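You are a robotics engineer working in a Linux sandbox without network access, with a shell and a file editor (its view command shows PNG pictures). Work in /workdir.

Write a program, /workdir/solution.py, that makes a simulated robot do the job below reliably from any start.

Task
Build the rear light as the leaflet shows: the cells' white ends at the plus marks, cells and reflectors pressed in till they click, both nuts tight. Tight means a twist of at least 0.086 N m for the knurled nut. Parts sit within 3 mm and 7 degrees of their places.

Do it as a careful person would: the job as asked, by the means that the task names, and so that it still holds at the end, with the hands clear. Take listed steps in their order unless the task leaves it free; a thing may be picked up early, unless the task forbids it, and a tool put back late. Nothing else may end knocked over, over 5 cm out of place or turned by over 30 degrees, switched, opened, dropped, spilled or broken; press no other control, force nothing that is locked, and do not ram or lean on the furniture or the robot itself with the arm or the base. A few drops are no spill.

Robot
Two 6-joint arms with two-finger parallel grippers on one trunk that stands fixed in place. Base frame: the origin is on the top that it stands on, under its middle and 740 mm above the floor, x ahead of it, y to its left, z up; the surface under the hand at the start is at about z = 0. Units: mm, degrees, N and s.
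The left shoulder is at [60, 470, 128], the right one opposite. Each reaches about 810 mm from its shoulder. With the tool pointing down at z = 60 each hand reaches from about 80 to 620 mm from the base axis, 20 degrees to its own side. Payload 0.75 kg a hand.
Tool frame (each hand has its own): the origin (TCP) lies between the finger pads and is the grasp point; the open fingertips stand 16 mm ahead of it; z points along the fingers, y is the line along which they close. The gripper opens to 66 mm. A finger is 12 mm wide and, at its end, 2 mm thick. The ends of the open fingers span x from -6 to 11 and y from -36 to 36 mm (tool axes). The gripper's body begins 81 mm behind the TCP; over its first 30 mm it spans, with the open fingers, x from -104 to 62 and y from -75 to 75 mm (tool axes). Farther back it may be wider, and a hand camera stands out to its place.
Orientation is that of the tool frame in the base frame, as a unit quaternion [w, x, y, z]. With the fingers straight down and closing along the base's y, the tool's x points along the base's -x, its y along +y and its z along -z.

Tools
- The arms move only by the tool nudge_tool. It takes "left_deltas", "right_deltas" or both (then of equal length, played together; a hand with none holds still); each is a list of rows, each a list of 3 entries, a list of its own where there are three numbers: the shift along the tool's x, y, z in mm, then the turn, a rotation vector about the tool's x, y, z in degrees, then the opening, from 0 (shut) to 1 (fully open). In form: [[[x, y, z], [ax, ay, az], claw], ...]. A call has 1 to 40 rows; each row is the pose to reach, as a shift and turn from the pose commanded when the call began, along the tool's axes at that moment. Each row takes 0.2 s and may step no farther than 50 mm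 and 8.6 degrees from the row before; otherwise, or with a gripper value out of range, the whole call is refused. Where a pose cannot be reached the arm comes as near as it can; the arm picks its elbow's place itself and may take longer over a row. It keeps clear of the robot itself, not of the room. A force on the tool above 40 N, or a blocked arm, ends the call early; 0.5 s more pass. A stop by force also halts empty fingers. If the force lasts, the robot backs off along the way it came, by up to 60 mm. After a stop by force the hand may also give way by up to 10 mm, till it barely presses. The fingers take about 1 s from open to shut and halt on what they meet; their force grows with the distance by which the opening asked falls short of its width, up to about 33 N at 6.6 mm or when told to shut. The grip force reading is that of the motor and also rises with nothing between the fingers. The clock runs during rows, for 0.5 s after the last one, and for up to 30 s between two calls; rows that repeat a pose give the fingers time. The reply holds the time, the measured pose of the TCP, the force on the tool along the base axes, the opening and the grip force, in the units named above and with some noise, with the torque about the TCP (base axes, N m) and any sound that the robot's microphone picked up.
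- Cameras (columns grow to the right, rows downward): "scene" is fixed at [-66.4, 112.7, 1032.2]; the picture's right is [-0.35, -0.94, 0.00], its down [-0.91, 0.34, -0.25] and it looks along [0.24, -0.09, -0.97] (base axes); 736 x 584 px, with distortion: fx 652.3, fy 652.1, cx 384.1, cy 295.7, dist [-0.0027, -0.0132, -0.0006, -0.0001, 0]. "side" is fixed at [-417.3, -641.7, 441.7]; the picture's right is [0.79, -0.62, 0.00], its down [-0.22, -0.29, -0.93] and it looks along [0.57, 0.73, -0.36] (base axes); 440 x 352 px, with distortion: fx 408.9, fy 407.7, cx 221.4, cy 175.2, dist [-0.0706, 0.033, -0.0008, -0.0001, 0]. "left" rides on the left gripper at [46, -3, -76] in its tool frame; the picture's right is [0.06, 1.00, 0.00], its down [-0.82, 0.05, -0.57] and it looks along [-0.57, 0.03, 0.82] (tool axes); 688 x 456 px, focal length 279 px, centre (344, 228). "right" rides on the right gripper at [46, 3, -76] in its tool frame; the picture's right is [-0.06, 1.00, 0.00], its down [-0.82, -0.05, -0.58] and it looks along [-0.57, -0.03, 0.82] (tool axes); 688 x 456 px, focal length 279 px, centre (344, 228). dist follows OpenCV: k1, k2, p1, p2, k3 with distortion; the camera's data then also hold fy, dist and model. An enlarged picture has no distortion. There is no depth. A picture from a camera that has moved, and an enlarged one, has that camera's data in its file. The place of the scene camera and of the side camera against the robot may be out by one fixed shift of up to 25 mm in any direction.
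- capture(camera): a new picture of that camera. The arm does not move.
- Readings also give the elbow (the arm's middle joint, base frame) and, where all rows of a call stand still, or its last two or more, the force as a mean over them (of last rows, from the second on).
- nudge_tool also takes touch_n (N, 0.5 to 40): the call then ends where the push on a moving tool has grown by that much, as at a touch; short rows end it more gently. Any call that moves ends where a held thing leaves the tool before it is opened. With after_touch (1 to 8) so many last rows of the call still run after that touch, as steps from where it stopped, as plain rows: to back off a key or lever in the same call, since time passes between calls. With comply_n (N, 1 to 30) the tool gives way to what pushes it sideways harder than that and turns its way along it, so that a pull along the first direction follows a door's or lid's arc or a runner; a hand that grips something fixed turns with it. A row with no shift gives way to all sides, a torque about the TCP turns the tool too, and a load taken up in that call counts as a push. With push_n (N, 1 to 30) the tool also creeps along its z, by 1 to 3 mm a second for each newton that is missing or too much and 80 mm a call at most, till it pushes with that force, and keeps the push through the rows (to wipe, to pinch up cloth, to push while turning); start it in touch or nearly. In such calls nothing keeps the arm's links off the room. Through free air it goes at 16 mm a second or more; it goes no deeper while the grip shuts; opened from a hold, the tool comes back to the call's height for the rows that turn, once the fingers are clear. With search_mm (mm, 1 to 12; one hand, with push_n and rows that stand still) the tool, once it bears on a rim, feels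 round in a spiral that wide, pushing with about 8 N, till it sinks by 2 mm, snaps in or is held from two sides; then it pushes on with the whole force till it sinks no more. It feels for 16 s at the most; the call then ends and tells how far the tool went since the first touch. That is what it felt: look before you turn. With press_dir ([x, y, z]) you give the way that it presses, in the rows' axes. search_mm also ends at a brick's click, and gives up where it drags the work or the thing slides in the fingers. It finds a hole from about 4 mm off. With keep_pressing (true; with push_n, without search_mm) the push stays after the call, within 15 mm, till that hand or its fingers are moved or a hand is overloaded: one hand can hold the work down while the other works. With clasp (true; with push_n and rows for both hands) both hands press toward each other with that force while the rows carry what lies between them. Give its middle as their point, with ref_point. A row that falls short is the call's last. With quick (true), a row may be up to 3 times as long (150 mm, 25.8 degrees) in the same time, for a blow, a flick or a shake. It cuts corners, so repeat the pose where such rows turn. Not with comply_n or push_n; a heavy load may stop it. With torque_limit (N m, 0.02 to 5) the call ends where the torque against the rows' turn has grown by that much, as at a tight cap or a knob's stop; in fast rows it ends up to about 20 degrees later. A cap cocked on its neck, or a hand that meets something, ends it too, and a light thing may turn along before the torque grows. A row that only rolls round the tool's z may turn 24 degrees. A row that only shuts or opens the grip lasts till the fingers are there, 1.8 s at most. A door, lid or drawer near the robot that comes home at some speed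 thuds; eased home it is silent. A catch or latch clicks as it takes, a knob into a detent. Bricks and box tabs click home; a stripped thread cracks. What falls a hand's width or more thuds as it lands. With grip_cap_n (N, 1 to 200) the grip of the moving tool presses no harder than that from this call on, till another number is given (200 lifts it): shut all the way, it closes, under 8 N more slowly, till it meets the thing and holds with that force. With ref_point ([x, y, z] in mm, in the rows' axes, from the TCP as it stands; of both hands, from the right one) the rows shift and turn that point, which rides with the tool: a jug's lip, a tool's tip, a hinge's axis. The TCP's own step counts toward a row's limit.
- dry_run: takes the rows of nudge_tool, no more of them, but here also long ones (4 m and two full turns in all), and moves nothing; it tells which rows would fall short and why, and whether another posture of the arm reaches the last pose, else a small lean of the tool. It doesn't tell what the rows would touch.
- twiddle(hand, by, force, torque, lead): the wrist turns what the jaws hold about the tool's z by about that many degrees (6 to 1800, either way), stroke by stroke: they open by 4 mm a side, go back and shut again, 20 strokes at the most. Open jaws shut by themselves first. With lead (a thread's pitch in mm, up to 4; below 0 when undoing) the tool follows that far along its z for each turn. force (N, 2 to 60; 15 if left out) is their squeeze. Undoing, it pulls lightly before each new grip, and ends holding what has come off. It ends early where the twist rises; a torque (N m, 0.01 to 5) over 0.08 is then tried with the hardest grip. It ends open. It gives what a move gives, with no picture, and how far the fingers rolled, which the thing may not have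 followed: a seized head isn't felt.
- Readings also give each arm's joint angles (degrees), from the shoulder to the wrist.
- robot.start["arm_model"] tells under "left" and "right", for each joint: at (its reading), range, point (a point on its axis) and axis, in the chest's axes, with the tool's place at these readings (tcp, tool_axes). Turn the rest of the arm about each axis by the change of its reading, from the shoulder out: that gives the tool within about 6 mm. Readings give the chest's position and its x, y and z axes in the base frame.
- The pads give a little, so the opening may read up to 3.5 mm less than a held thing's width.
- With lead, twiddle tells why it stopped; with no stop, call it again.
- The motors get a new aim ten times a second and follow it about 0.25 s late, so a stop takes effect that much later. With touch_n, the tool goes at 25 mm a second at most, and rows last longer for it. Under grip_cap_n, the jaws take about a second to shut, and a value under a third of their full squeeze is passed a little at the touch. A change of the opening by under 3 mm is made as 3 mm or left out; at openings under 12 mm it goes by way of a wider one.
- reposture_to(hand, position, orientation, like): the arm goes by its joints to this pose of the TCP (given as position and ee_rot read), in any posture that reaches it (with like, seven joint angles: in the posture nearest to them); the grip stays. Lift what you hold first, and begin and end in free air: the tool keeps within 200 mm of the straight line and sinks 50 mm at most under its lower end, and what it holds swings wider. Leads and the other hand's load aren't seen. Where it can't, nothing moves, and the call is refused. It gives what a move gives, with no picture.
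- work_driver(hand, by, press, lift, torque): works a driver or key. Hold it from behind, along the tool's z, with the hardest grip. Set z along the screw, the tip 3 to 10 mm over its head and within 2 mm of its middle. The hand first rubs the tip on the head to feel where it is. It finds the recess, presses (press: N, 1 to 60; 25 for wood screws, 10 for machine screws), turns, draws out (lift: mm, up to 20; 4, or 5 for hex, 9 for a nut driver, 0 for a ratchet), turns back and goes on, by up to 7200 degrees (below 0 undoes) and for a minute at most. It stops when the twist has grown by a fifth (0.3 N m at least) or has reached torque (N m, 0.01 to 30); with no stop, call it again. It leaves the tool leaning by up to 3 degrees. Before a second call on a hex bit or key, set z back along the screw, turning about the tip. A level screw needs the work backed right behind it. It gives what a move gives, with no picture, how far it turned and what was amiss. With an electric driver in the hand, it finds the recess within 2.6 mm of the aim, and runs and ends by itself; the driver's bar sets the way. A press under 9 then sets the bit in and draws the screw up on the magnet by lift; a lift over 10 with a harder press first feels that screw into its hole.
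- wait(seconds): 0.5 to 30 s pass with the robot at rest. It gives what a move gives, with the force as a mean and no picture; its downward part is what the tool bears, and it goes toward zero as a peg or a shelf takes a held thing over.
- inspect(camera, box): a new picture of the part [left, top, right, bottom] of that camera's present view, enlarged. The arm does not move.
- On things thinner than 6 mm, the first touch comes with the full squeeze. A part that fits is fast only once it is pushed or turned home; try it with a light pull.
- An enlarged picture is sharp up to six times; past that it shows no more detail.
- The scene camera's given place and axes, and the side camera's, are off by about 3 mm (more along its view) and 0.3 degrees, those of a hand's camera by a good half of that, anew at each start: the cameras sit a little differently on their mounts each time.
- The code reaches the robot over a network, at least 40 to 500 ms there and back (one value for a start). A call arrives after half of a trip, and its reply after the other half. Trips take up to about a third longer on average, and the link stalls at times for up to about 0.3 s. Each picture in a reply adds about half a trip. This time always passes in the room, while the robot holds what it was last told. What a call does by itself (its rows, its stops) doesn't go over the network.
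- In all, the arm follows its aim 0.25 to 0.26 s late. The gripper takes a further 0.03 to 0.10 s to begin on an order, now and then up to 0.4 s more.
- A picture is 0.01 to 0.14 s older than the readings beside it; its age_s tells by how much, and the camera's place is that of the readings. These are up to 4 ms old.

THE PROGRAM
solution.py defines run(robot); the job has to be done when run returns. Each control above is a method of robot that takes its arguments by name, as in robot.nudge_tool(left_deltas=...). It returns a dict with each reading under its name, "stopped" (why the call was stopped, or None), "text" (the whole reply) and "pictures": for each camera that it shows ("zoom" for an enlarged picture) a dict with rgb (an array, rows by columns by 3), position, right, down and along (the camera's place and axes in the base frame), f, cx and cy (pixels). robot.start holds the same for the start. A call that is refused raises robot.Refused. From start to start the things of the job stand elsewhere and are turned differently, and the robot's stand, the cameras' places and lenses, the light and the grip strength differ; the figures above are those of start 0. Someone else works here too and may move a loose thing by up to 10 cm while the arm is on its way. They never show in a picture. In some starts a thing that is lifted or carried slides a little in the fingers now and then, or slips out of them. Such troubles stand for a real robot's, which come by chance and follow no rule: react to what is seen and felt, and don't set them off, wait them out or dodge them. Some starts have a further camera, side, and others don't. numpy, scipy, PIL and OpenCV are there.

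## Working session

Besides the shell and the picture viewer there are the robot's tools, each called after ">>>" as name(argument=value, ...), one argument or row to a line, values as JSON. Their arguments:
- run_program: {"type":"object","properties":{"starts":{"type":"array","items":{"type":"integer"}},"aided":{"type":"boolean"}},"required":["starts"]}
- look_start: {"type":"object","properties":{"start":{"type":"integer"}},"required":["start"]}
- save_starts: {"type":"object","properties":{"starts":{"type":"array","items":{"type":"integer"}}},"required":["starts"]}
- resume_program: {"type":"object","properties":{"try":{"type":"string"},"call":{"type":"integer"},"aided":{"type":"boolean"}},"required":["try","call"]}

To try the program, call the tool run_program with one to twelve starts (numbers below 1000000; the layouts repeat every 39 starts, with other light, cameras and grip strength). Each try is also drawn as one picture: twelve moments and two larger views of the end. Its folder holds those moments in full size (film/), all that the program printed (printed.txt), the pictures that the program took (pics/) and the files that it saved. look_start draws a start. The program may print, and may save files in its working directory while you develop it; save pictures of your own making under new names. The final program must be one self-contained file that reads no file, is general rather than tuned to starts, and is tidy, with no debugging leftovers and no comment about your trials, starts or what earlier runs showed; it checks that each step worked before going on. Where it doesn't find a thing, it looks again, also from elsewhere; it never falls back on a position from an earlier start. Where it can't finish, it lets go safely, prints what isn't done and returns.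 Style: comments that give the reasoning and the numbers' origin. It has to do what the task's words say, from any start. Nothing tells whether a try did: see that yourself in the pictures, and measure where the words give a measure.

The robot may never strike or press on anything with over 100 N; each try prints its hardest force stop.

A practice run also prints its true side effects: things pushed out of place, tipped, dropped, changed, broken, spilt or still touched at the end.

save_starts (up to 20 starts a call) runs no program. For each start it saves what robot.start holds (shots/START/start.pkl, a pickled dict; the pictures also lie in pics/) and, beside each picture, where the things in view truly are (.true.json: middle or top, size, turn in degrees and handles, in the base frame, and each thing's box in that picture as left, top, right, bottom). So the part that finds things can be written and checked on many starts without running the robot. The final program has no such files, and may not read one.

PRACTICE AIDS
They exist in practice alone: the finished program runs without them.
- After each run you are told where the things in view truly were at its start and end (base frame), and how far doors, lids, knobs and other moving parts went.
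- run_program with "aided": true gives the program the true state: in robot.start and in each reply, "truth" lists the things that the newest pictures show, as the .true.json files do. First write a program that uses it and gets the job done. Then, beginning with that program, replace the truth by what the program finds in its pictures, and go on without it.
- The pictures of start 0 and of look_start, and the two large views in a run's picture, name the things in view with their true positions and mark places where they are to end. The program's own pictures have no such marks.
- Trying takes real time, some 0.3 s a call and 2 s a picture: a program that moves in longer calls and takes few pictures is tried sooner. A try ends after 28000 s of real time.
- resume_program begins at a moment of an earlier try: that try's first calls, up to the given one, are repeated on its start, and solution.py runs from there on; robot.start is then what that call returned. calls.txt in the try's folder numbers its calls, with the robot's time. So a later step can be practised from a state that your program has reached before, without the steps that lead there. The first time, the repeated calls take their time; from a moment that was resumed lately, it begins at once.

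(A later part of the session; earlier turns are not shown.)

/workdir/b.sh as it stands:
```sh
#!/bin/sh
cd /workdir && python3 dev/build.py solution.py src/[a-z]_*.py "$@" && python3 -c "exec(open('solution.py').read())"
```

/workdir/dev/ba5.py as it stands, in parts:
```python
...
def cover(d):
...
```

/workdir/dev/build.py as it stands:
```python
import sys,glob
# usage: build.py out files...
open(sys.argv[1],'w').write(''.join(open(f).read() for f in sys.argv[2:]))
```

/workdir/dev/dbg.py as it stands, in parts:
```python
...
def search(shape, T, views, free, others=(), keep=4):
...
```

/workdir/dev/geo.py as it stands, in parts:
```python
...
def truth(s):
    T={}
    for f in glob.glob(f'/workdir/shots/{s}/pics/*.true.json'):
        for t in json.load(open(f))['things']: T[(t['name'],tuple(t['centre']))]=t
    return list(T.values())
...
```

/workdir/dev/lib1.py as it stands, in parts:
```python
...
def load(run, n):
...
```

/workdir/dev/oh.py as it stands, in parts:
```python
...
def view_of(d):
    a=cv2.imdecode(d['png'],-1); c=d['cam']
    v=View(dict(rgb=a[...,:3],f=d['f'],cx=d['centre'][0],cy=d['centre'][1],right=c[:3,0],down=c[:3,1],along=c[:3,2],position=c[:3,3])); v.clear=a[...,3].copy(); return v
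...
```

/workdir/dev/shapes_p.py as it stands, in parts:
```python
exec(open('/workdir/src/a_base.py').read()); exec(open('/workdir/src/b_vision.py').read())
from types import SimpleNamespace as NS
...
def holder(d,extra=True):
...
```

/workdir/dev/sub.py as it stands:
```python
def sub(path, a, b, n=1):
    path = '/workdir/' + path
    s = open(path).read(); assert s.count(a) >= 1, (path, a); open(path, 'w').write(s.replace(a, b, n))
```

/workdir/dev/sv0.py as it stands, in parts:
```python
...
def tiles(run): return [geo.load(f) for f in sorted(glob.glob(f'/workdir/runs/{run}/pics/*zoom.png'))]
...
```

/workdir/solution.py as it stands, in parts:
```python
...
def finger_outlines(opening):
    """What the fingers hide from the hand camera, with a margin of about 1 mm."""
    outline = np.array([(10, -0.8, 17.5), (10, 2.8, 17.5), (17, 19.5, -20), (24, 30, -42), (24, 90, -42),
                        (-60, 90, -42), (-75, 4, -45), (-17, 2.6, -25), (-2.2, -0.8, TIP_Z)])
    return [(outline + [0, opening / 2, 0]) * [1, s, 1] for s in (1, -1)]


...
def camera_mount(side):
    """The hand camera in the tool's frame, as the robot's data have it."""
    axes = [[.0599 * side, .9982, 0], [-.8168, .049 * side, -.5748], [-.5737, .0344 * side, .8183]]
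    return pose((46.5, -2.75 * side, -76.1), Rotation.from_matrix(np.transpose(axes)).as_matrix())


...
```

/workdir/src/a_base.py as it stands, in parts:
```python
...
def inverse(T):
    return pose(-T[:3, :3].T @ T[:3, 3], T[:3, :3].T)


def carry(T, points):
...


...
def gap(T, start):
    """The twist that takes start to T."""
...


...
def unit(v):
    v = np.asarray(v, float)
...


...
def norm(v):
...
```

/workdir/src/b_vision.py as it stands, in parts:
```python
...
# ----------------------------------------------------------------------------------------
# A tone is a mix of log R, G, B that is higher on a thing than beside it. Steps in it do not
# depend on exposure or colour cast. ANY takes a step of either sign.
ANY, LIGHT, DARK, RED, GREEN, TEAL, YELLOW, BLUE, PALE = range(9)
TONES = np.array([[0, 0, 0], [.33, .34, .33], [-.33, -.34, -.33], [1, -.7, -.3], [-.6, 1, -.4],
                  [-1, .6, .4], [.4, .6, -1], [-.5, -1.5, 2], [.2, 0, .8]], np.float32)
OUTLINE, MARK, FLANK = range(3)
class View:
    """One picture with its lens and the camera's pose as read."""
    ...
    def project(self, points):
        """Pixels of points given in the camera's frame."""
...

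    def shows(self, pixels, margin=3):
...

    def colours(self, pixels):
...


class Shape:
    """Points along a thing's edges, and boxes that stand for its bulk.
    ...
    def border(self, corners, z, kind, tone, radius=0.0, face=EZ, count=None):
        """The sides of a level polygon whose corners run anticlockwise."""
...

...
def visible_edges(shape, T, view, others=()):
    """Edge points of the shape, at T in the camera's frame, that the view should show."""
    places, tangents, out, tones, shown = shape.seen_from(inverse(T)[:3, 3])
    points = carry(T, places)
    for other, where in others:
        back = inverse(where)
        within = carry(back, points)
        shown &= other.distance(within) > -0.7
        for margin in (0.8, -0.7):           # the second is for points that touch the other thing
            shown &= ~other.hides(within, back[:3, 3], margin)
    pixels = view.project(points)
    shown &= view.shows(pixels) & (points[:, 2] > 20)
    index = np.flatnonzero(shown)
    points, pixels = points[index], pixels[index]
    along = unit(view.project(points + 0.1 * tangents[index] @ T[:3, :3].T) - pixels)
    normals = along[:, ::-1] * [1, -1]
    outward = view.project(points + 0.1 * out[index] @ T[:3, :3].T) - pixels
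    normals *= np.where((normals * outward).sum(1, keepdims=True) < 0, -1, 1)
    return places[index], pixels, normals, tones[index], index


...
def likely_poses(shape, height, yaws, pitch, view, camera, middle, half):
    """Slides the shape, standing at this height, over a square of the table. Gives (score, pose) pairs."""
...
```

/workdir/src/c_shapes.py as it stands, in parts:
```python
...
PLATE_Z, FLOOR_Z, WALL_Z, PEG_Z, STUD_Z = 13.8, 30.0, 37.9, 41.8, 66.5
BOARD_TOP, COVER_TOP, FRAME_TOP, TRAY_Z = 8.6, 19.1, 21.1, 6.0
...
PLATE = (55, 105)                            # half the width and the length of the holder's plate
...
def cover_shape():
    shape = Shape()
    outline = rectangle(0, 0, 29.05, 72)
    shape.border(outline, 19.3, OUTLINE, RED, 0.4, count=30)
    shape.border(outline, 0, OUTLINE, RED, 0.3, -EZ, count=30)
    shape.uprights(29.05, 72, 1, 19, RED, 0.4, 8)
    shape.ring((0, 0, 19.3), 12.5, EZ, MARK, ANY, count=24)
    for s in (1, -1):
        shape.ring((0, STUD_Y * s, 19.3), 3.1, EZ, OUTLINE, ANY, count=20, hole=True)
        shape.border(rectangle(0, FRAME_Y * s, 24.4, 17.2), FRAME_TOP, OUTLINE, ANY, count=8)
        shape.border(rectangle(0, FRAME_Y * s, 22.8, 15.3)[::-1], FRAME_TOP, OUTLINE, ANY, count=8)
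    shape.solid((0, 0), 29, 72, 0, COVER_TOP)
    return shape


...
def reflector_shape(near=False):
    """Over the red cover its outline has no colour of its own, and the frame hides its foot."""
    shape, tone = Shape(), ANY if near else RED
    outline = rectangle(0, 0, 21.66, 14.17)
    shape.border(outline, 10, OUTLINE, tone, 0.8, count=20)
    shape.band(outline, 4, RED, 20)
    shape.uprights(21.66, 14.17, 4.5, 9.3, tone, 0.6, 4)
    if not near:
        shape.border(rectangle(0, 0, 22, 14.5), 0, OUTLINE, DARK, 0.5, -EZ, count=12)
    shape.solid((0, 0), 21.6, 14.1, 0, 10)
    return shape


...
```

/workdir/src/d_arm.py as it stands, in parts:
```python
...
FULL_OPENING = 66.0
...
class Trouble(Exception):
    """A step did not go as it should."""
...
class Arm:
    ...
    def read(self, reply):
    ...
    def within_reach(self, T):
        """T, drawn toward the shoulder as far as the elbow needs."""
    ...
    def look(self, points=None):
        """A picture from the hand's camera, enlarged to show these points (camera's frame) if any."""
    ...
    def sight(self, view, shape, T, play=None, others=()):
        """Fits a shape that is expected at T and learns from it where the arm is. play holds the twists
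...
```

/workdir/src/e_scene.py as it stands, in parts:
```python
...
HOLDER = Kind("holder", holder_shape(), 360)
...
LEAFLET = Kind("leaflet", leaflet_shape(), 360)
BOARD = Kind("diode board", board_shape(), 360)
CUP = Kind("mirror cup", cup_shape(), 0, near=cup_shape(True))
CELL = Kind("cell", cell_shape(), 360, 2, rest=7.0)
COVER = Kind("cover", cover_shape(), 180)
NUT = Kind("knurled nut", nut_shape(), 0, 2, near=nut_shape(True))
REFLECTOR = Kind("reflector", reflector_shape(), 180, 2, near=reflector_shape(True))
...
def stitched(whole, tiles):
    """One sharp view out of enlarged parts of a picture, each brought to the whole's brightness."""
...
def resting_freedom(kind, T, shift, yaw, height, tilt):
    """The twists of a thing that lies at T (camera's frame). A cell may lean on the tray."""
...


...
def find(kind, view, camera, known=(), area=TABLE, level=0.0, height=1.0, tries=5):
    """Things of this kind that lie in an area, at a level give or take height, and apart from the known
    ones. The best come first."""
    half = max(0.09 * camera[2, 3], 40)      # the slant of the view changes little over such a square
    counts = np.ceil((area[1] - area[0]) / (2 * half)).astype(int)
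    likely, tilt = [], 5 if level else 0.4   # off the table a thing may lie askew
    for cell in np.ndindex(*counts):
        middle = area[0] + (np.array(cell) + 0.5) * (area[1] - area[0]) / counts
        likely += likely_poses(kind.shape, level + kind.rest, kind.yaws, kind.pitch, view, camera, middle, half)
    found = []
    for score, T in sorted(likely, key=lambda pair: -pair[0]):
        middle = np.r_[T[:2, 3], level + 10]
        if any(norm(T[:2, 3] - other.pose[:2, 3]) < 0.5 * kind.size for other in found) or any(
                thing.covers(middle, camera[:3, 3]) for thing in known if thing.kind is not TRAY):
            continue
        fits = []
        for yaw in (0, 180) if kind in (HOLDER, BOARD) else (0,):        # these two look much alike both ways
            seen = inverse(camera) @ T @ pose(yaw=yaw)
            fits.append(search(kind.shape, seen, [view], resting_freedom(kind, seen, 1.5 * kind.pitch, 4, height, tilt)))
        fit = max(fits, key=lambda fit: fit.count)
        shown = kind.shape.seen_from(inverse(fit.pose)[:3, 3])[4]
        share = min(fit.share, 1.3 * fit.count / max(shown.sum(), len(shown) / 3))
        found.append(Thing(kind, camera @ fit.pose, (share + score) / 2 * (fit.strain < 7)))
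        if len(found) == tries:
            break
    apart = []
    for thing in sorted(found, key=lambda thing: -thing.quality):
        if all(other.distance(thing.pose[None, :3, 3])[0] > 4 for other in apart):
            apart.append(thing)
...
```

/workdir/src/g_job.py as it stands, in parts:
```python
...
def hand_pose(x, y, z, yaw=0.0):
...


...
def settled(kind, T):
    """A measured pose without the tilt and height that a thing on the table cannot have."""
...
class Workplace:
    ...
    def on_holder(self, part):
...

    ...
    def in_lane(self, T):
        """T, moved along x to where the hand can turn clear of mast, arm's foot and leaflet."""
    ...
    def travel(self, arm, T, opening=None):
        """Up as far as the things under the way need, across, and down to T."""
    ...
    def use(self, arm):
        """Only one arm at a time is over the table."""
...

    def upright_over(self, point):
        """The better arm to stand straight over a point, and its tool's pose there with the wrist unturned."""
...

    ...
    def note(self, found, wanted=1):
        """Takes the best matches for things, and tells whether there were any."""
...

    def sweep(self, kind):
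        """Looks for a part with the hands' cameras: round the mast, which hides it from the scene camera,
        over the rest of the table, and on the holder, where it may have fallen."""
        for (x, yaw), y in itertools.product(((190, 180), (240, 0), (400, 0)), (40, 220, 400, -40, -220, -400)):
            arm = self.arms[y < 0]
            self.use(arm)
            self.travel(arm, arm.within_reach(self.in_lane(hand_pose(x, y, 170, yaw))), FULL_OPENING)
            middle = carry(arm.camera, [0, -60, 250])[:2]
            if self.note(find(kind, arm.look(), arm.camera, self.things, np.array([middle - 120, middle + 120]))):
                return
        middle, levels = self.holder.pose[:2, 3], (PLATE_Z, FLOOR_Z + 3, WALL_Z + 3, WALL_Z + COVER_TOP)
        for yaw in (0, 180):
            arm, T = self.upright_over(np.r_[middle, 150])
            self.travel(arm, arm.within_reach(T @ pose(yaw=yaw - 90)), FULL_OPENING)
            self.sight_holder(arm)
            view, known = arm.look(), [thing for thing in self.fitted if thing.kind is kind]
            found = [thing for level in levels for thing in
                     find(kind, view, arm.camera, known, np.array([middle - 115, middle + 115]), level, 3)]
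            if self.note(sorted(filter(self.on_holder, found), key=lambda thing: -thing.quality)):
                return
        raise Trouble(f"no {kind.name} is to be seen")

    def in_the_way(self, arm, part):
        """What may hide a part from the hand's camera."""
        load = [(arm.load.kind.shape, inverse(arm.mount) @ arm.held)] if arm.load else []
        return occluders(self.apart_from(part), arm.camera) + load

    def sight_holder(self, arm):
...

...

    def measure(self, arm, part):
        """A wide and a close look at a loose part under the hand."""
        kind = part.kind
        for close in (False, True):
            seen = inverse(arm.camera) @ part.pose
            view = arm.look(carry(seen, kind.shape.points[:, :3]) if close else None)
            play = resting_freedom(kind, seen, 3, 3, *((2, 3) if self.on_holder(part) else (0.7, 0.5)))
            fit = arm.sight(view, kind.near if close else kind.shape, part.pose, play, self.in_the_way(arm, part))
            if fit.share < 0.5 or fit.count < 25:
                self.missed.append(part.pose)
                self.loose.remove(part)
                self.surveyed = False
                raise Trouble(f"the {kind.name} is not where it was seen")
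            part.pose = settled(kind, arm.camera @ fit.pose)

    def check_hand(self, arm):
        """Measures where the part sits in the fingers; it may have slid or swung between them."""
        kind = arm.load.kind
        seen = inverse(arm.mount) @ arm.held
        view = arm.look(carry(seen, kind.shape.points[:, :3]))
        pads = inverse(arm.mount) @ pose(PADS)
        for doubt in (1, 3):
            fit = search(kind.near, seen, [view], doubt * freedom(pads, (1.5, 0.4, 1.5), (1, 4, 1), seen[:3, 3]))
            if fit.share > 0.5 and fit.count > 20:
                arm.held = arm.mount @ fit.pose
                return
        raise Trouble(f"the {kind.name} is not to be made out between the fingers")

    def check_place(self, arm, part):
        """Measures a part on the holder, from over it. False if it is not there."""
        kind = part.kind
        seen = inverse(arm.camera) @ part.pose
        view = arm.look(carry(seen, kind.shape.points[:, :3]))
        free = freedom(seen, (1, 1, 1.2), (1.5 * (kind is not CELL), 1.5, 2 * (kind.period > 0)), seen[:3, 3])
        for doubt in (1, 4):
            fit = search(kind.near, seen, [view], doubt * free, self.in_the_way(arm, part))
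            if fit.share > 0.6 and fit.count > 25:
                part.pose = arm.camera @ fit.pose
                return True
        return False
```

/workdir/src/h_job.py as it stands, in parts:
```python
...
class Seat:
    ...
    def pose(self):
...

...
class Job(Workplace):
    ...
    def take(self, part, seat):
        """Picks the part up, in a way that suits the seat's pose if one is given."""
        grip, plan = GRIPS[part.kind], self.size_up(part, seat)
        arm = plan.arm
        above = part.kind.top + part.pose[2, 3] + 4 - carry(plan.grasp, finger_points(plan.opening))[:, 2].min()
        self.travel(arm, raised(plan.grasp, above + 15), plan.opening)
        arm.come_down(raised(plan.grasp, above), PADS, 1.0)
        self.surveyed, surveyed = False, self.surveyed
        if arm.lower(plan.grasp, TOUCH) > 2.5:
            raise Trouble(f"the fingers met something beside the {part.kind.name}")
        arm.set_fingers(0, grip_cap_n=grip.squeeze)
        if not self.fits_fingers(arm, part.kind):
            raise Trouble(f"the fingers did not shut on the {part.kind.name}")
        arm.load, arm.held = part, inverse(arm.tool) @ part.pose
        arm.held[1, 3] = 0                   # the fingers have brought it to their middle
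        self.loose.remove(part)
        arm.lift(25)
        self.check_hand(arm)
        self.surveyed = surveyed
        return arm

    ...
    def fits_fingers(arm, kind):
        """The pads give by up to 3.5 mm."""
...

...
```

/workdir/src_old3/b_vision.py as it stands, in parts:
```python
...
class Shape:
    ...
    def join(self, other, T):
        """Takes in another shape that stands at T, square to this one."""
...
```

```bash
cd /workdir && cat > dev/oh2.py <<'EOF'
__name__='x'
exec(open('dev/oh.py').read())
import sys
def tex(v,T):
    x,y=np.meshgrid(np.linspace(-18,18,49),np.linspace(-11,11,31))
    px=v.project(carry(T,np.dstack([x,y,np.full(x.shape,10.)])))
    log=np.log(v.colours(px).sum(2)+60)
    hp=np.abs(log-cv2.GaussianBlur(log,(0,0),2.5))
    ok=v.shows(px)
    return np.median(hp[ok]) if ok.any() else 0
kind=REFLECTOR; name='reflector'
for run in sys.argv[1:]:
    L=open(run+'/printed.txt').read().split('\n')
    i=next((i for i,l in enumerate(L) if l.startswith('== inspect_seat') and name in l),None)
    if i is None: continue
    n=int(re.search(r'\[(\d+)\] sight',L[i+1])[1]); true=np.fromstring(re.search(r'seat \[(.*?)\]',' '.join(L[i+2:i+5]))[1],sep=' ')[:3]
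    d=pickle.load(open(f'{run}/fit{n:03d}.pkl','rb')); v=view_of(d); cam=inverse(d['pose'])
    k=copy.copy(kind); k.shape=kind.near
    found=[th for level in (PLATE_Z,FLOOR_Z+3,WALL_Z+3,WALL_Z+COVER_TOP) for th in find(k,v,cam,[],np.array([[-115,-115],[115,115]]),level,3) if (np.abs(th.pose[:2,3])<PLATE).all()]
    found.sort(key=lambda t:-t.quality)
    print(run[5:],' '.join(f"{t.quality:.2f}/{1000*tex(v,inverse(cam)@t.pose):.0f}"+("T" if norm(t.pose[:2,3]-true[:2])<3 else "") for t in found[:9]))
EOF
python3 dev/oh2.py runs/03[5789]_start*
```

```text
035_start47 0.84/66T 0.79/22 0.74/36 0.73/100 0.73/107 0.73/59 0.72/72 0.70/74 0.69/106
035_start55 0.82/71T 0.80/67 0.79/30 0.77/96 0.77/87 0.76/98 0.75/41 0.73/96 0.70/93
035_start76 0.79/55T 0.74/76 0.73/32 0.72/57 0.71/53 0.68/75 0.67/40 0.66/18 0.66/20
037_start41 0.78/21 0.77/59T 0.75/49 0.74/87 0.73/32 0.72/95 0.71/91 0.71/65 0.67/76
037_start43 0.84/71T 0.80/22 0.77/57 0.75/102 0.74/92 0.74/31 0.72/108 0.70/107 0.69/20
037_start45 0.80/69T 0.78/34 0.76/47 0.75/17 0.74/104 0.71/77 0.71/91 0.70/78 0.67/70
037_start55 0.80/71T 0.76/78 0.76/101 0.76/66 0.75/43 0.74/31 0.74/105 0.73/94 0.72/15
038_start40 0.79/64T 0.77/58 0.73/45 0.73/93 0.73/104 0.72/80 0.72/97 0.72/98 0.72/100
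038_start44 0.83/67T 0.81/51 0.77/34 0.76/97 0.76/50 0.74/103 0.74/94 0.73/94 0.72/95
038_start46 0.79/59T 0.75/31 0.73/31 0.73/92 0.70/72 0.68/62 0.66/18 0.66/70 0.62/45
038_start48 0.83/64T 0.78/104 0.76/90 0.76/27 0.75/53 0.73/62 0.72/98 0.72/20 0.69/27
038_start49 0.80/54T 0.74/74 0.74/48 0.73/28 0.72/22 0.72/86 0.71/52 0.69/73 0.67/82
038_start50 0.79/68T 0.76/97 0.74/81 0.74/99 0.73/71 0.73/83 0.72/55 0.71/62 0.70/36
038_start52 0.81/29 0.78/46T 0.77/60 0.75/69 0.75/68 0.74/56 0.69/61 0.69/45 0.68/82
039_start40 0.85/64T 0.79/48 0.79/47 0.75/114 0.73/92 0.72/93 0.72/30 0.69/105 0.68/98
039_start42 0.80/66T 0.77/69 0.74/82 0.73/50 0.72/36 0.72/41 0.71/92 0.71/93 0.69/102
039_start49 0.79/54T 0.74/32 0.74/19 0.73/85 0.73/76 0.72/57 0.72/51 0.71/70 0.69/25
039_start51 0.84/60T 0.79/68 0.75/36 0.75/88 0.73/34 0.72/77 0.69/96 0.69/80 0.67/20
039_start53 0.81/61T 0.77/54 0.77/32 0.76/61 0.76/62 0.75/32 0.72/51 0.71/96 0.66/20
039_start54 0.81/57T 0.79/33 0.76/74 0.73/65 0.73/40 0.72/86 0.70/53 0.70/85 0.65/23
039_start59 0.79/60T 0.79/49 0.78/36 0.77/28 0.75/82 0.72/64 0.72/86 0.65/43 0.65/26
```

```bash
cd /workdir && cat > /tmp/ch.py <<'EOF'
exec(open('dev/sub.py').read())
H, G, E = 'src/h_job.py', 'src/g_job.py', 'src/e_scene.py'
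s = open(G).read()
a, b = s.index('    def sweep(self, kind):'), s.index('    def in_the_way')
s = s[:a] + '''    def doubt(self, part):
        """A part was not where it was taken to be: it has to be looked for again."""
        self.missed.append(part.pose)
        self.loose.remove(part)
        self.surveyed = False

    def sweep_table(self, kind):
        """Looks for a part with the hands' cameras, first round the mast, which hides it from the scene camera."""
        for (x, yaw), y in itertools.product(((190, 180), (240, 0), (400, 0)), (40, 220, 400, -40, -220, -400)):
            arm = self.arms[y < 0]
            self.use(arm)
            self.travel(arm, arm.within_reach(self.in_lane(hand_pose(x, y, 170, yaw))), FULL_OPENING)
            view, camera = arm.look(), arm.camera
            middle = camera[:2, 3] + 140 * unit(camera[:2, 2])       # of what shows over and between the fingers
            if self.note(find(kind, view, camera, self.things, np.array([middle - 155, middle + 155]))):
                return True
        return False

    def sweep_holder(self, kind):
        """Looks for a part that has fallen onto the plate, into the housing or onto the cover."""
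        middle = self.holder.pose[:2, 3]
        area, levels = np.array([middle - 115, middle + 115]), (PLATE_Z, FLOOR_Z + 3, WALL_Z + 3, WALL_Z + COVER_TOP)
        for yaw in (-90, 90):
            arm, T = self.upright_over(np.r_[middle, 150])
            self.travel(arm, arm.within_reach(T @ pose(yaw=yaw)), FULL_OPENING)
            self.sight_holder(arm)
            view = arm.look()
            found = [thing for level in levels for thing in find(kind, view, arm.camera, self.fitted, area, level, 3)]
            if self.note(sorted(filter(self.on_holder, found), key=lambda thing: -thing.quality)):
                return True
        return False

    def sweep(self, kind):
        if not self.sweep_table(kind) and not self.sweep_holder(kind):
            self.missed, self.surveyed = [], False       # then it is one of the supposed look-alikes after all
            raise Trouble(f"no {kind.name} is to be seen")

''' + s[b:]
a, b = s.index('    def measure(self'), s.index('    def check_hand')
s = s[:a] + '''    def measure(self, arm, part):
        """A wide look at a loose part under the hand, to aim a close one."""
        kind = part.kind
        for close in (False, True):
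            seen = inverse(arm.camera) @ part.pose
            view = arm.look(carry(seen, kind.shape.points[:, :3]) if close else None)
            play = resting_freedom(kind, seen, 3, 3, *((2, 3) if self.on_holder(part) else (0.7, 0.5)))
            fit = arm.sight(view, kind.near if close else kind.shape, part.pose, play, self.in_the_way(arm, part))
            if fit.share > 0.65 and fit.count > 25:
                part.pose = settled(kind, arm.camera @ fit.pose)
            elif close:
                self.doubt(part)
                raise Trouble(f"the {kind.name} is not where it was seen")

''' + s[b:]
open(G, 'w').write(s)
sub(G, "if fit.share > 0.6 and fit.count > 25:\n                part.pose = arm.camera @ fit.pose", "if fit.share > 0.5 and fit.count > 25:\n                part.pose = arm.camera @ fit.pose")
sub(H, '''        if not self.fits_fingers(arm, part.kind):
            raise Trouble(f"the fingers did not shut on the {part''', '''        if not self.fits_fingers(arm, part.kind):
            self.doubt(part)
            raise Trouble(f"the fingers did not shut on the {part''')
sub(E, '''    likely, tilt = [], 5 if level else 0.4   # off the table a thing may lie askew
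''', '''    likely, tilt = [], 5 if level else 0.4   # off the table a thing may lie askew
    shape = kind.near if kind is REFLECTOR and level > WALL_Z else kind.shape        # there it is red on red
''')
sub(E, "likely_poses(kind.shape, level", "likely_poses(shape, level")
sub(E, "fits.append(search(kind.shape, seen", "fits.append(search(shape, seen")
sub(E, "shown = kind.shape.seen_from", "shown = shape.seen_from")
EOF
python3 /tmp/ch.py; cat > dev/sv2.py <<'EOF'
# the survey on stored pictures; usage: sv2.py "python statement" runs...
import glob,sys,geo,pickle,time,re
for f in sorted(glob.glob('/workdir/src/[a-e]*.py')): exec(open(f).read())
np.set_printoptions(linewidth=200,suppress=True,precision=1)
exec(sys.argv[1])
def scene(run):
    fs=sorted(glob.glob(run+'/pics/*.png')); i=[k for k,f in enumerate(fs) if f.endswith('scene.png')][1]; tiles=[]
    for f in fs[i+1:]:
        if not f.endswith('zoom.png'): break
        tiles.append(View(geo.load(f)))
    return stitched(View(geo.load(fs[i])),tiles)
NAMES={BOARD:'diode board',CUP:'mirror cup',CELL:'battery cell',COVER:'light cover',NUT:'knurled nut',REFLECTOR:'prism reflector',LEAFLET:'rear light leaflet'}
for run in sys.argv[2:]:
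    s=int(run.split('start')[-1]); v=scene(run); cam=v.pose.copy()
    r=find(HOLDER,v,cam,area=np.array([[60,-200],[440,200]]),height=15,tries=2); H=r[0].pose
    cam[2,3]-=H[2,3]; H[2,3]=0; known=[r[0]]
    tr=geo.truth(s%39); line=run[-11:]+' '
    for k in KS:
        r=find(k,v,cam,known); P=np.array([x['centre'] for x in tr if x['name']==NAMES.get(k)]).reshape(-1,3)
        out=[]; known+=[x for x in r[:k.count] if x.quality>0.6]
        for x in r[:k.count+1]:
            T=x.pose; d=(T[:2,3]-P[:,:2]) if len(P) else np.array([T[:2,3]-H[:2,3]-[59,220]]); d=d+([96,0] if k is LEAFLET else 0); d=d[np.linalg.norm(d,axis=1).argmin()]
            out.append(f"{x.quality:.2f}"+("" if norm(d)<35 else f"X"))
        if k is not LEAFLET: line+=f'{k.name[:5]} '+' '.join(out)+' | '
    print(line,flush=True)
EOF
cd dev; R="$(ls -d ../runs/039_start* ../runs/038_start{44,46,48,50,52} ../runs/037_start*)"; (python3 sv2.py "KS=(LEAFLET,COVER,REFLECTOR,TRAY)" $R > /tmp/a.txt & python3 sv2.py "KS=(LEAFLET,COVER,REFLECTOR,TRAY);TONES[RED]=(1,-1.3,.3)" $R > /tmp/b.txt; wait; paste /tmp/a.txt /tmp/b.txt | cut -c1-200)
```

```text
037_start41 cover 0.83 0.34X | refle 0.86 0.69 0.41X | tray 0.83 0.50X | 	037_start41 cover 0.83 0.33X | refle 0.86 0.69 0.41X | tray 0.75 0.49X | 
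037_start43 cover 0.70 0.33X | refle 0.80 0.77 0.48X | tray 0.90 0.47X | 	037_start43 cover 0.70 0.32X | refle 0.80 0.78 0.48X | tray 0.85 0.46X | 
037_start45 cover 0.78 0.34X | refle 0.81 0.79 0.46X | tray 0.85 0.49X | 	037_start45 cover 0.78 0.33X | refle 0.81 0.79 0.44X | tray 0.83 0.39X | 
037_start55 cover 0.74 0.36X | refle 0.75 0.69 0.51X | tray 0.73 0.41X | 	037_start55 cover 0.74 0.35X | refle 0.75 0.69 0.49X | tray 0.68 0.45X | 
038_start44 cover 0.81 0.35X | refle 0.90 0.87 0.47X | tray 0.82 0.57X | 	038_start44 cover 0.81 0.34X | refle 0.90 0.86 0.45X | tray 0.78 0.47X | 
038_start46 cover 0.72 0.38X | refle 0.86 0.84 0.39X | tray 0.77 0.68X | 	038_start46 cover 0.72 0.38X | refle 0.87 0.85 0.43X | tray 0.72 0.59X | 
038_start48 cover 0.71 0.33X | refle 0.89 0.87 0.45X | tray 0.74 0.53X | 	038_start48 cover 0.72 0.33X | refle 0.89 0.87 0.43X | tray 0.70 0.48X | 
038_start50 cover 0.78 0.33X | refle 0.77 0.75 0.47X | tray 0.74 0.58X | 	038_start50 cover 0.78 0.32X | refle 0.77 0.76 0.43X | tray 0.69 0.53X | 
038_start52 cover 0.80 0.33X | refle 0.80 0.71 0.40X | tray 0.82 0.47X | 	038_start52 cover 0.80 0.32X | refle 0.80 0.71 0.38X | tray 0.79 0.44X | 
039_start40 cover 0.82 0.33X | refle 0.86 0.81 0.51X | tray 0.86 0.80X | 	039_start40 cover 0.81 0.33X | refle 0.86 0.82 0.41X | tray 0.84 0.68X | 
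039_start42 cover 0.82 0.36X | refle 0.82 0.75 0.46X | tray 0.80 0.47X | 	039_start42 cover 0.82 0.34X | refle 0.82 0.75 0.43X | tray 0.74 0.44X | 
039_start49 cover 0.79 0.36X | refle 0.78 0.69 0.49X | tray 0.82 0.49X | 	039_start49 cover 0.79 0.36X | refle 0.79 0.72 0.46X | tray 0.86 0.36X | 
039_start51 cover 0.81 0.31X | refle 0.73 0.73 0.47X | tray 0.76 0.54X | 	039_start51 cover 0.81 0.33X | refle 0.73 0.72 0.36X | tray 0.70 0.35X | 
039_start53 cover 0.82 0.31X | refle 0.72 0.47X 0.40X | tray 0.66 0.62X | 	039_start53 cover 0.82 0.33X | refle 0.72 0.38X 0.38X | tray 0.62 0.46X | 
039_start54 cover 0.78 0.37X | refle 0.85 0.76 0.38X | tray 0.67 0.60X | 	039_start54 cover 0.78 0.40X | refle 0.85 0.76 0.39X | tray 0.62 0.55X | 
039_start56 cover 0.82 0.33X | refle 0.85 0.69 0.39X | tray 0.84 0.54X | 	039_start56 cover 0.82 0.33X | refle 0.86 0.70 0.35X | tray 0.76 0.52X | 
039_start59 cover 0.78 0.33X | refle 0.78 0.76 0.42X | tray 0.86 0.51X | 	039_start59 cover 0.77 0.33X | refle 0.75 0.75 0.40X | tray 0.82 0.40X | 
```

```bash
cd /workdir/dev && cat > /tmp/v.py <<'EOF'
import sys; sys.argv=['x','KS=()']; sys.path.insert(0,'/workdir/dev')
exec(open('/workdir/dev/sv2.py').read())
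v=scene('/workdir/runs/039_start53')
T=inverse(v.pose)@pose((-5,-201,0),yaw=-58)
p=v.project(T[None,:3,3])[0].astype(int); print(p,v.size)
img=v.rgb[max(p[1]-90,0):p[1]+90,p[0]-90:p[0]+90]
cv2.imwrite('/workdir/dev/m.png',cv2.resize(img[:,:,::-1],None,fx=4,fy=4,interpolation=cv2.INTER_NEAREST))
print(img[90,90],img[90,10])
for tone in ((1,-.7,-.3),(1,-1.3,.3),(.8,-1.6,.8),(.5,-1.5,1)):
    TONES[RED]=tone
    f=search(REFLECTOR.shape,T,[v],resting_freedom(REFLECTOR,T,3,4,2,.4)); print(tone,f.share,f.count,(v.pose@f.pose)[:3,3])
    print([(round(s,2),P[:2,3]) for s,P in likely_poses(REFLECTOR.shape,0,REFLECTOR.yaws,REFLECTOR.pitch,v,v.pose,np.array([-5,-200]),20)])
EOF
python3 /tmp/v.py
```

```text
[1202 1124] [1856 1308]
[255 150 137] [142  91  47]
(1, -0.7, -0.3) 0.013888888888888888 1 [  -6.1 -199.3   -0.1]
[(np.float32(0.23), array([ -19.2, -179.4])), (np.float32(0.33), array([   1.3, -192.1])), (np.float32(0.28), array([ -14.5, -201.6])), (np.float32(0.2), array([   6.1, -201.6])), (np.float32(0.19), array([ -11.3, -212.6]))]
(1, -1.3, 0.3) 0.027777777777777776 2 [ -10.7 -202.2   -0.2]
[(np.float32(0.21), array([ -19.2, -181. ])), (np.float32(0.2), array([  -9.7, -184.2])), (np.float32(0.41), array([  -0.3, -192.1])), (np.float32(0.32), array([ -14.5, -201.6])), (np.float32(0.28), array([   6.1, -201.6])), (np.float32(0.31), array([  -1.8, -203.2]))]
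(0.8, -1.6, 0.8) 0.027777777777777776 2 [ -10.8 -202.    -0.2]
[(np.float32(0.19), array([ -19.2, -181. ])), (np.float32(0.43), array([  -0.3, -192.1])), (np.float32(0.34), array([ -14.5, -201.6])), (np.float32(0.4), array([  -1.8, -203.2]))]
(0.5, -1.5, 1) 0.2777777777777778 20 [  -8.6 -195.4   -0.3]
[(np.float32(0.42), array([  -0.3, -192.1])), (np.float32(0.34), array([ -14.5, -201.6])), (np.float32(0.42), array([  -1.8, -203.2]))]
```

View /workdir/dev/m.png

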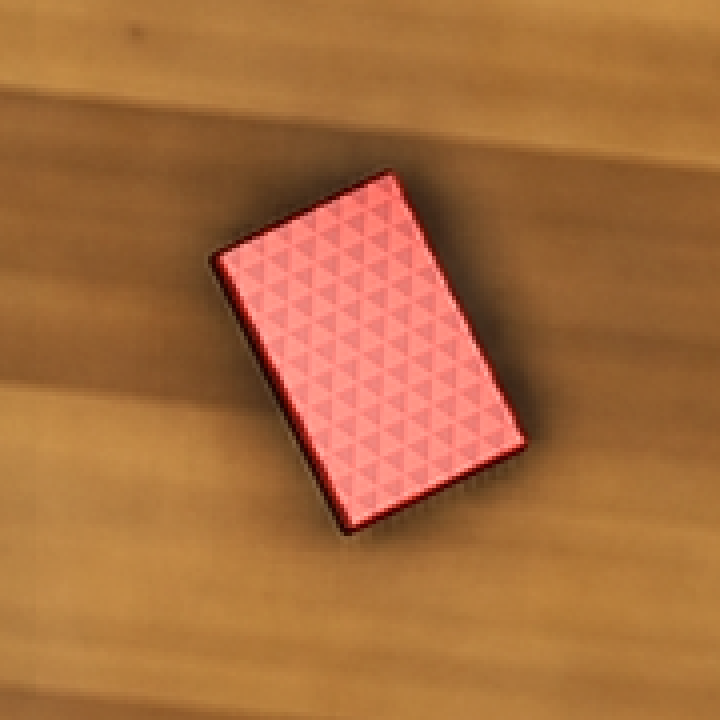

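```bash
cd /workdir/dev && R="$(ls -d ../runs/039_start{53,56,49,51} ../runs/037_start{41,55})"; (python3 sv2.py "KS=(LEAFLET,COVER,REFLECTOR);TONES[RED]=(1,-.8,.2)" $R > /tmp/a.txt & python3 sv2.py "KS=(LEAFLET,COVER,REFLECTOR);TONES[RED]=(1,-.7,0)" $R > /tmp/b.txt; wait; paste /tmp/a.txt /tmp/b.txt | cut -c1-200)
```

```text
037_start41 cover 0.83 0.34X | refle 0.85 0.69 0.48X | 	037_start41 cover 0.83 0.34X | refle 0.85 0.69 0.48X | 
037_start55 cover 0.74 0.35X | refle 0.74 0.67 0.51X | 	037_start55 cover 0.74 0.35X | refle 0.74 0.67 0.52X | 
039_start49 cover 0.78 0.33X | refle 0.77 0.70 0.51X | 	039_start49 cover 0.78 0.33X | refle 0.77 0.70 0.52X | 
039_start51 cover 0.80 0.34X | refle 0.72 0.72 0.42X | 	039_start51 cover 0.80 0.33X | refle 0.72 0.72 0.44X | 
039_start53 cover 0.80 0.31X | refle 0.72 0.69 0.50X | 	039_start53 cover 0.81 0.31X | refle 0.72 0.58 0.51X | 
039_start56 cover 0.81 0.34X | refle 0.84 0.68 0.41X | 	039_start56 cover 0.82 0.33X | refle 0.84 0.68 0.41X | 
```

```bash
cd /workdir && cat > /tmp/ch.py <<'EOF'
exec(open('dev/sub.py').read())
sub('src/b_vision.py', '''# A tone is a mix of log R, G, B that is higher on a thing than beside it. Steps in it do not
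# depend on exposure or colour cast. ANY takes a step of either sign.
ANY, LIGHT, DARK, RED, GREEN, TEAL, YELLOW, BLUE, PALE = range(9)
TONES = np.array([[0, 0, 0], [.33, .34, .33], [-.33, -.34, -.33], [1, -.7, -.3], [-.6, 1, -.4],
                  [-1, .6, .4], [.4, .6, -1], [-.5, -1.5, 2], [.2, 0, .8]], np.float32)''',
'''# A tone is a mix of log R, G, B that is higher on a thing than beside it. Steps in it do not
# depend on exposure or colour cast. ANY takes a step of either sign; RUBY is a red that may glint pink.
ANY, LIGHT, DARK, RED, RUBY, GREEN, TEAL, YELLOW, BLUE, PALE = range(10)
TONES = np.array([[0, 0, 0], [.33, .34, .33], [-.33, -.34, -.33], [1, -.7, -.3], [1, -.8, .2], [-.6, 1, -.4],
                  [-1, .6, .4], [.4, .6, -1], [-.5, -1.5, 2], [.2, 0, .8]], np.float32)''')
C='src/c_shapes.py'
sub(C, "shape.border(outline, 19.3, OUTLINE, RED, 0.4", "shape.border(outline, 19.3, OUTLINE, RUBY, 0.4")
sub(C, "shape, tone = Shape(), ANY if near else RED", "shape, tone = Shape(), ANY if near else RUBY")
EOF
python3 /tmp/ch.py; cat > dev/rf.py <<'EOF'
# refits stored pictures with the present shapes
__name__='x'
exec(open('/workdir/dev/oh.py').read())
import collections
K={k.name.split()[-1]:k for k in (BOARD,CUP,CELL,COVER,NUT,REFLECTOR)}
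D=collections.defaultdict(list)
for run in sys.argv[2:]:
    for f in sorted(glob.glob(run+'/fit*.pkl')):
        d=pickle.load(open(f,'rb'))
        if d['name'] not in sys.argv[1].split(',') or d['share']<.65: continue
        k=K[d['name']]; wide=d['f']<320 and d['who']=='measure'; others=[]
        for b,w in d['others']: s=Shape(); s.boxes=b; others.append((s,w))
        fit=search(k.shape if wide else k.near,d['prior'],[view_of(d)],d['free'],others)
        D[d['who']+('_wide' if wide else ''),d['name']].append((fit.share-d['share'],norm(gap(fit.pose,d['pose'])[:3]),fit.share))
for k,v in D.items(): v=np.array(v); print(k,len(v),'share change mean %.3f min %.3f; moved mean %.2f max %.2f; min share %.2f'%(v[:,0].mean(),v[:,0].min(),v[:,1].mean(),v[:,1].max(),v[:,2].min()))
EOF
python3 dev/rf.py cover,reflector runs/039_start* runs/038_start*; cd dev; R="$(ls -d ../runs/013_start*)"; (python3 sv2.py "KS=(LEAFLET,COVER,REFLECTOR)" $(echo "$R" | head -20) > /tmp/a.txt & python3 sv2.py "KS=(LEAFLET,COVER,REFLECTOR)" $(echo "$R" | tail -n +21) ../runs/039_start53 > /tmp/b.txt; wait; paste /tmp/a.txt /tmp/b.txt | cut -c1-200)
```

```text
('measure_wide', 'cover') 15 share change mean 0.022 min 0.000; moved mean 0.04 max 0.10; min share 0.81
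('measure', 'cover') 15 share change mean 0.015 min -0.006; moved mean 0.03 max 0.08; min share 0.82
('check_hand', 'cover') 61 share change mean 0.004 min -0.013; moved mean 0.01 max 0.11; min share 0.80
('check_place', 'cover') 14 share change mean 0.002 min -0.006; moved mean 0.01 max 0.01; min share 0.83
('measure_wide', 'reflector') 27 share change mean 0.010 min -0.010; moved mean 0.02 max 0.14; min share 0.73
('measure', 'reflector') 28 share change mean 0.000 min 0.000; moved mean 0.00 max 0.00; min share 0.89
('check_hand', 'reflector') 84 share change mean 0.000 min 0.000; moved mean 0.00 max 0.00; min share 0.85
('check_cover', 'cover') 30 share change mean 0.009 min -0.014; moved mean 0.01 max 0.04; min share 0.78
('check_place', 'reflector') 27 share change mean 0.000 min 0.000; moved mean 0.00 max 0.00; min share 0.89
/013_start0 cover 0.76 0.36X | refle 0.80 0.79 0.45X | 	039_start53 cover 0.81 0.31X | refle 0.72 0.69 0.47X | 
/013_start1 cover 0.81 0.35X | refle 0.79 0.70 0.42X | 	
013_start10 cover 0.77 0.35X | refle 0.90 0.79 0.42X | 	
013_start14 cover 0.77 0.32X | refle 0.84 0.76 0.47X | 	
013_start15 cover 0.79 0.37X | refle 0.86 0.81 0.50X | 	
013_start17 cover 0.78 0.33X | refle 0.82 0.74 0.37X | 	
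013_start18 cover 0.79 0.35X | refle 0.72 0.71 0.43X | 	
013_start20 cover 0.84 0.35X | refle 0.82 0.74 0.47X | 	
013_start27 cover 0.83 0.33X | refle 0.73 0.70 0.40X | 	
/013_start3 cover 0.72 0.33X | refle 0.73 0.72 0.46X | 	
/013_start7 cover 0.77 0.38X | refle 0.85 0.78 0.44X | 	
/013_start8 cover 0.78 0.34X | refle 0.81 0.73 0.42X | 	
```

```bash
cd /workdir && ./b.sh dev/dbg.py && grep -n "RUBY\|def doubt\|def sweep" solution.py | head -12 && cat > /tmp/v.py <<'EOF'
import sys,glob,time; sys.path.insert(0,'/workdir/dev'); import geo
for f in sorted(glob.glob('/workdir/src/[a-e]*.py')): exec(open(f).read())
np.set_printoptions(linewidth=200,suppress=True,precision=1)
for n in ('691_right','680_left','689_right','702_left'):
    side=1 if 'left' in n else -1
    v=View(geo.load(f'/workdir/runs/039_start53/pics/{n}.png'),[carry(inverse(camera_mount(side)),o) for o in finger_outlines(66)])
    cam=v.pose; m=cam[:2,3]+140*unit(cam[:2,2]); t=time.time()
    print(n,cam[:3,3],[(round(float(x.quality),2),x.pose[:3,3]) for x in find(REFLECTOR,v,cam,[],np.array([m-155,m+155]))[:3]],round(time.time()-t,1))
EOF
python3 /tmp/v.py
```

```text
75:# depend on exposure or colour cast. ANY takes a step of either sign; RUBY is a red that may glint pink.
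76:ANY, LIGHT, DARK, RED, RUBY, GREEN, TEAL, YELLOW, BLUE, PALE = range(10)
546:    shape.border(outline, 19.3, OUTLINE, RUBY, 0.4, count=30)
571:    shape, tone = Shape(), ANY if near else RUBY
1383:    def doubt(self, part):
1389:    def sweep_table(self, kind):
1401:    def sweep_holder(self, kind):
1415:    def sweep(self, kind):
691_right [ 249.8 -231.2  243. ] [(0.69, array([  -5.3, -205.9,    0.5])), (0.32, array([ 132.9, -301.4,    0.2])), (0.2, array([226.2, -96.2,   0. ]))] 0.4
680_left [249.3  54.  246.5] [(0.53, array([229.6, -57.6,  -0.1])), (0.52, array([229. ,  81.2,  -0.1])), (0.51, array([229.4, -30.4,  -0.1]))] 0.4
689_right [250.4 -48.6 249.2] [(0.58, array([244.3, -57.6,  -0. ])), (0.53, array([254. ,  84.9,  -0.1])), (0.42, array([261.6, -25. ,   0.1]))] 0.4
702_left [203.5 224.6 251. ] [(0.5, array([290.2, 264.4,   0.1])), (0.49, array([290.5, 195.4,   0. ])), (0.33, array([451.6, 130.1,  -0.1]))] 0.4
```

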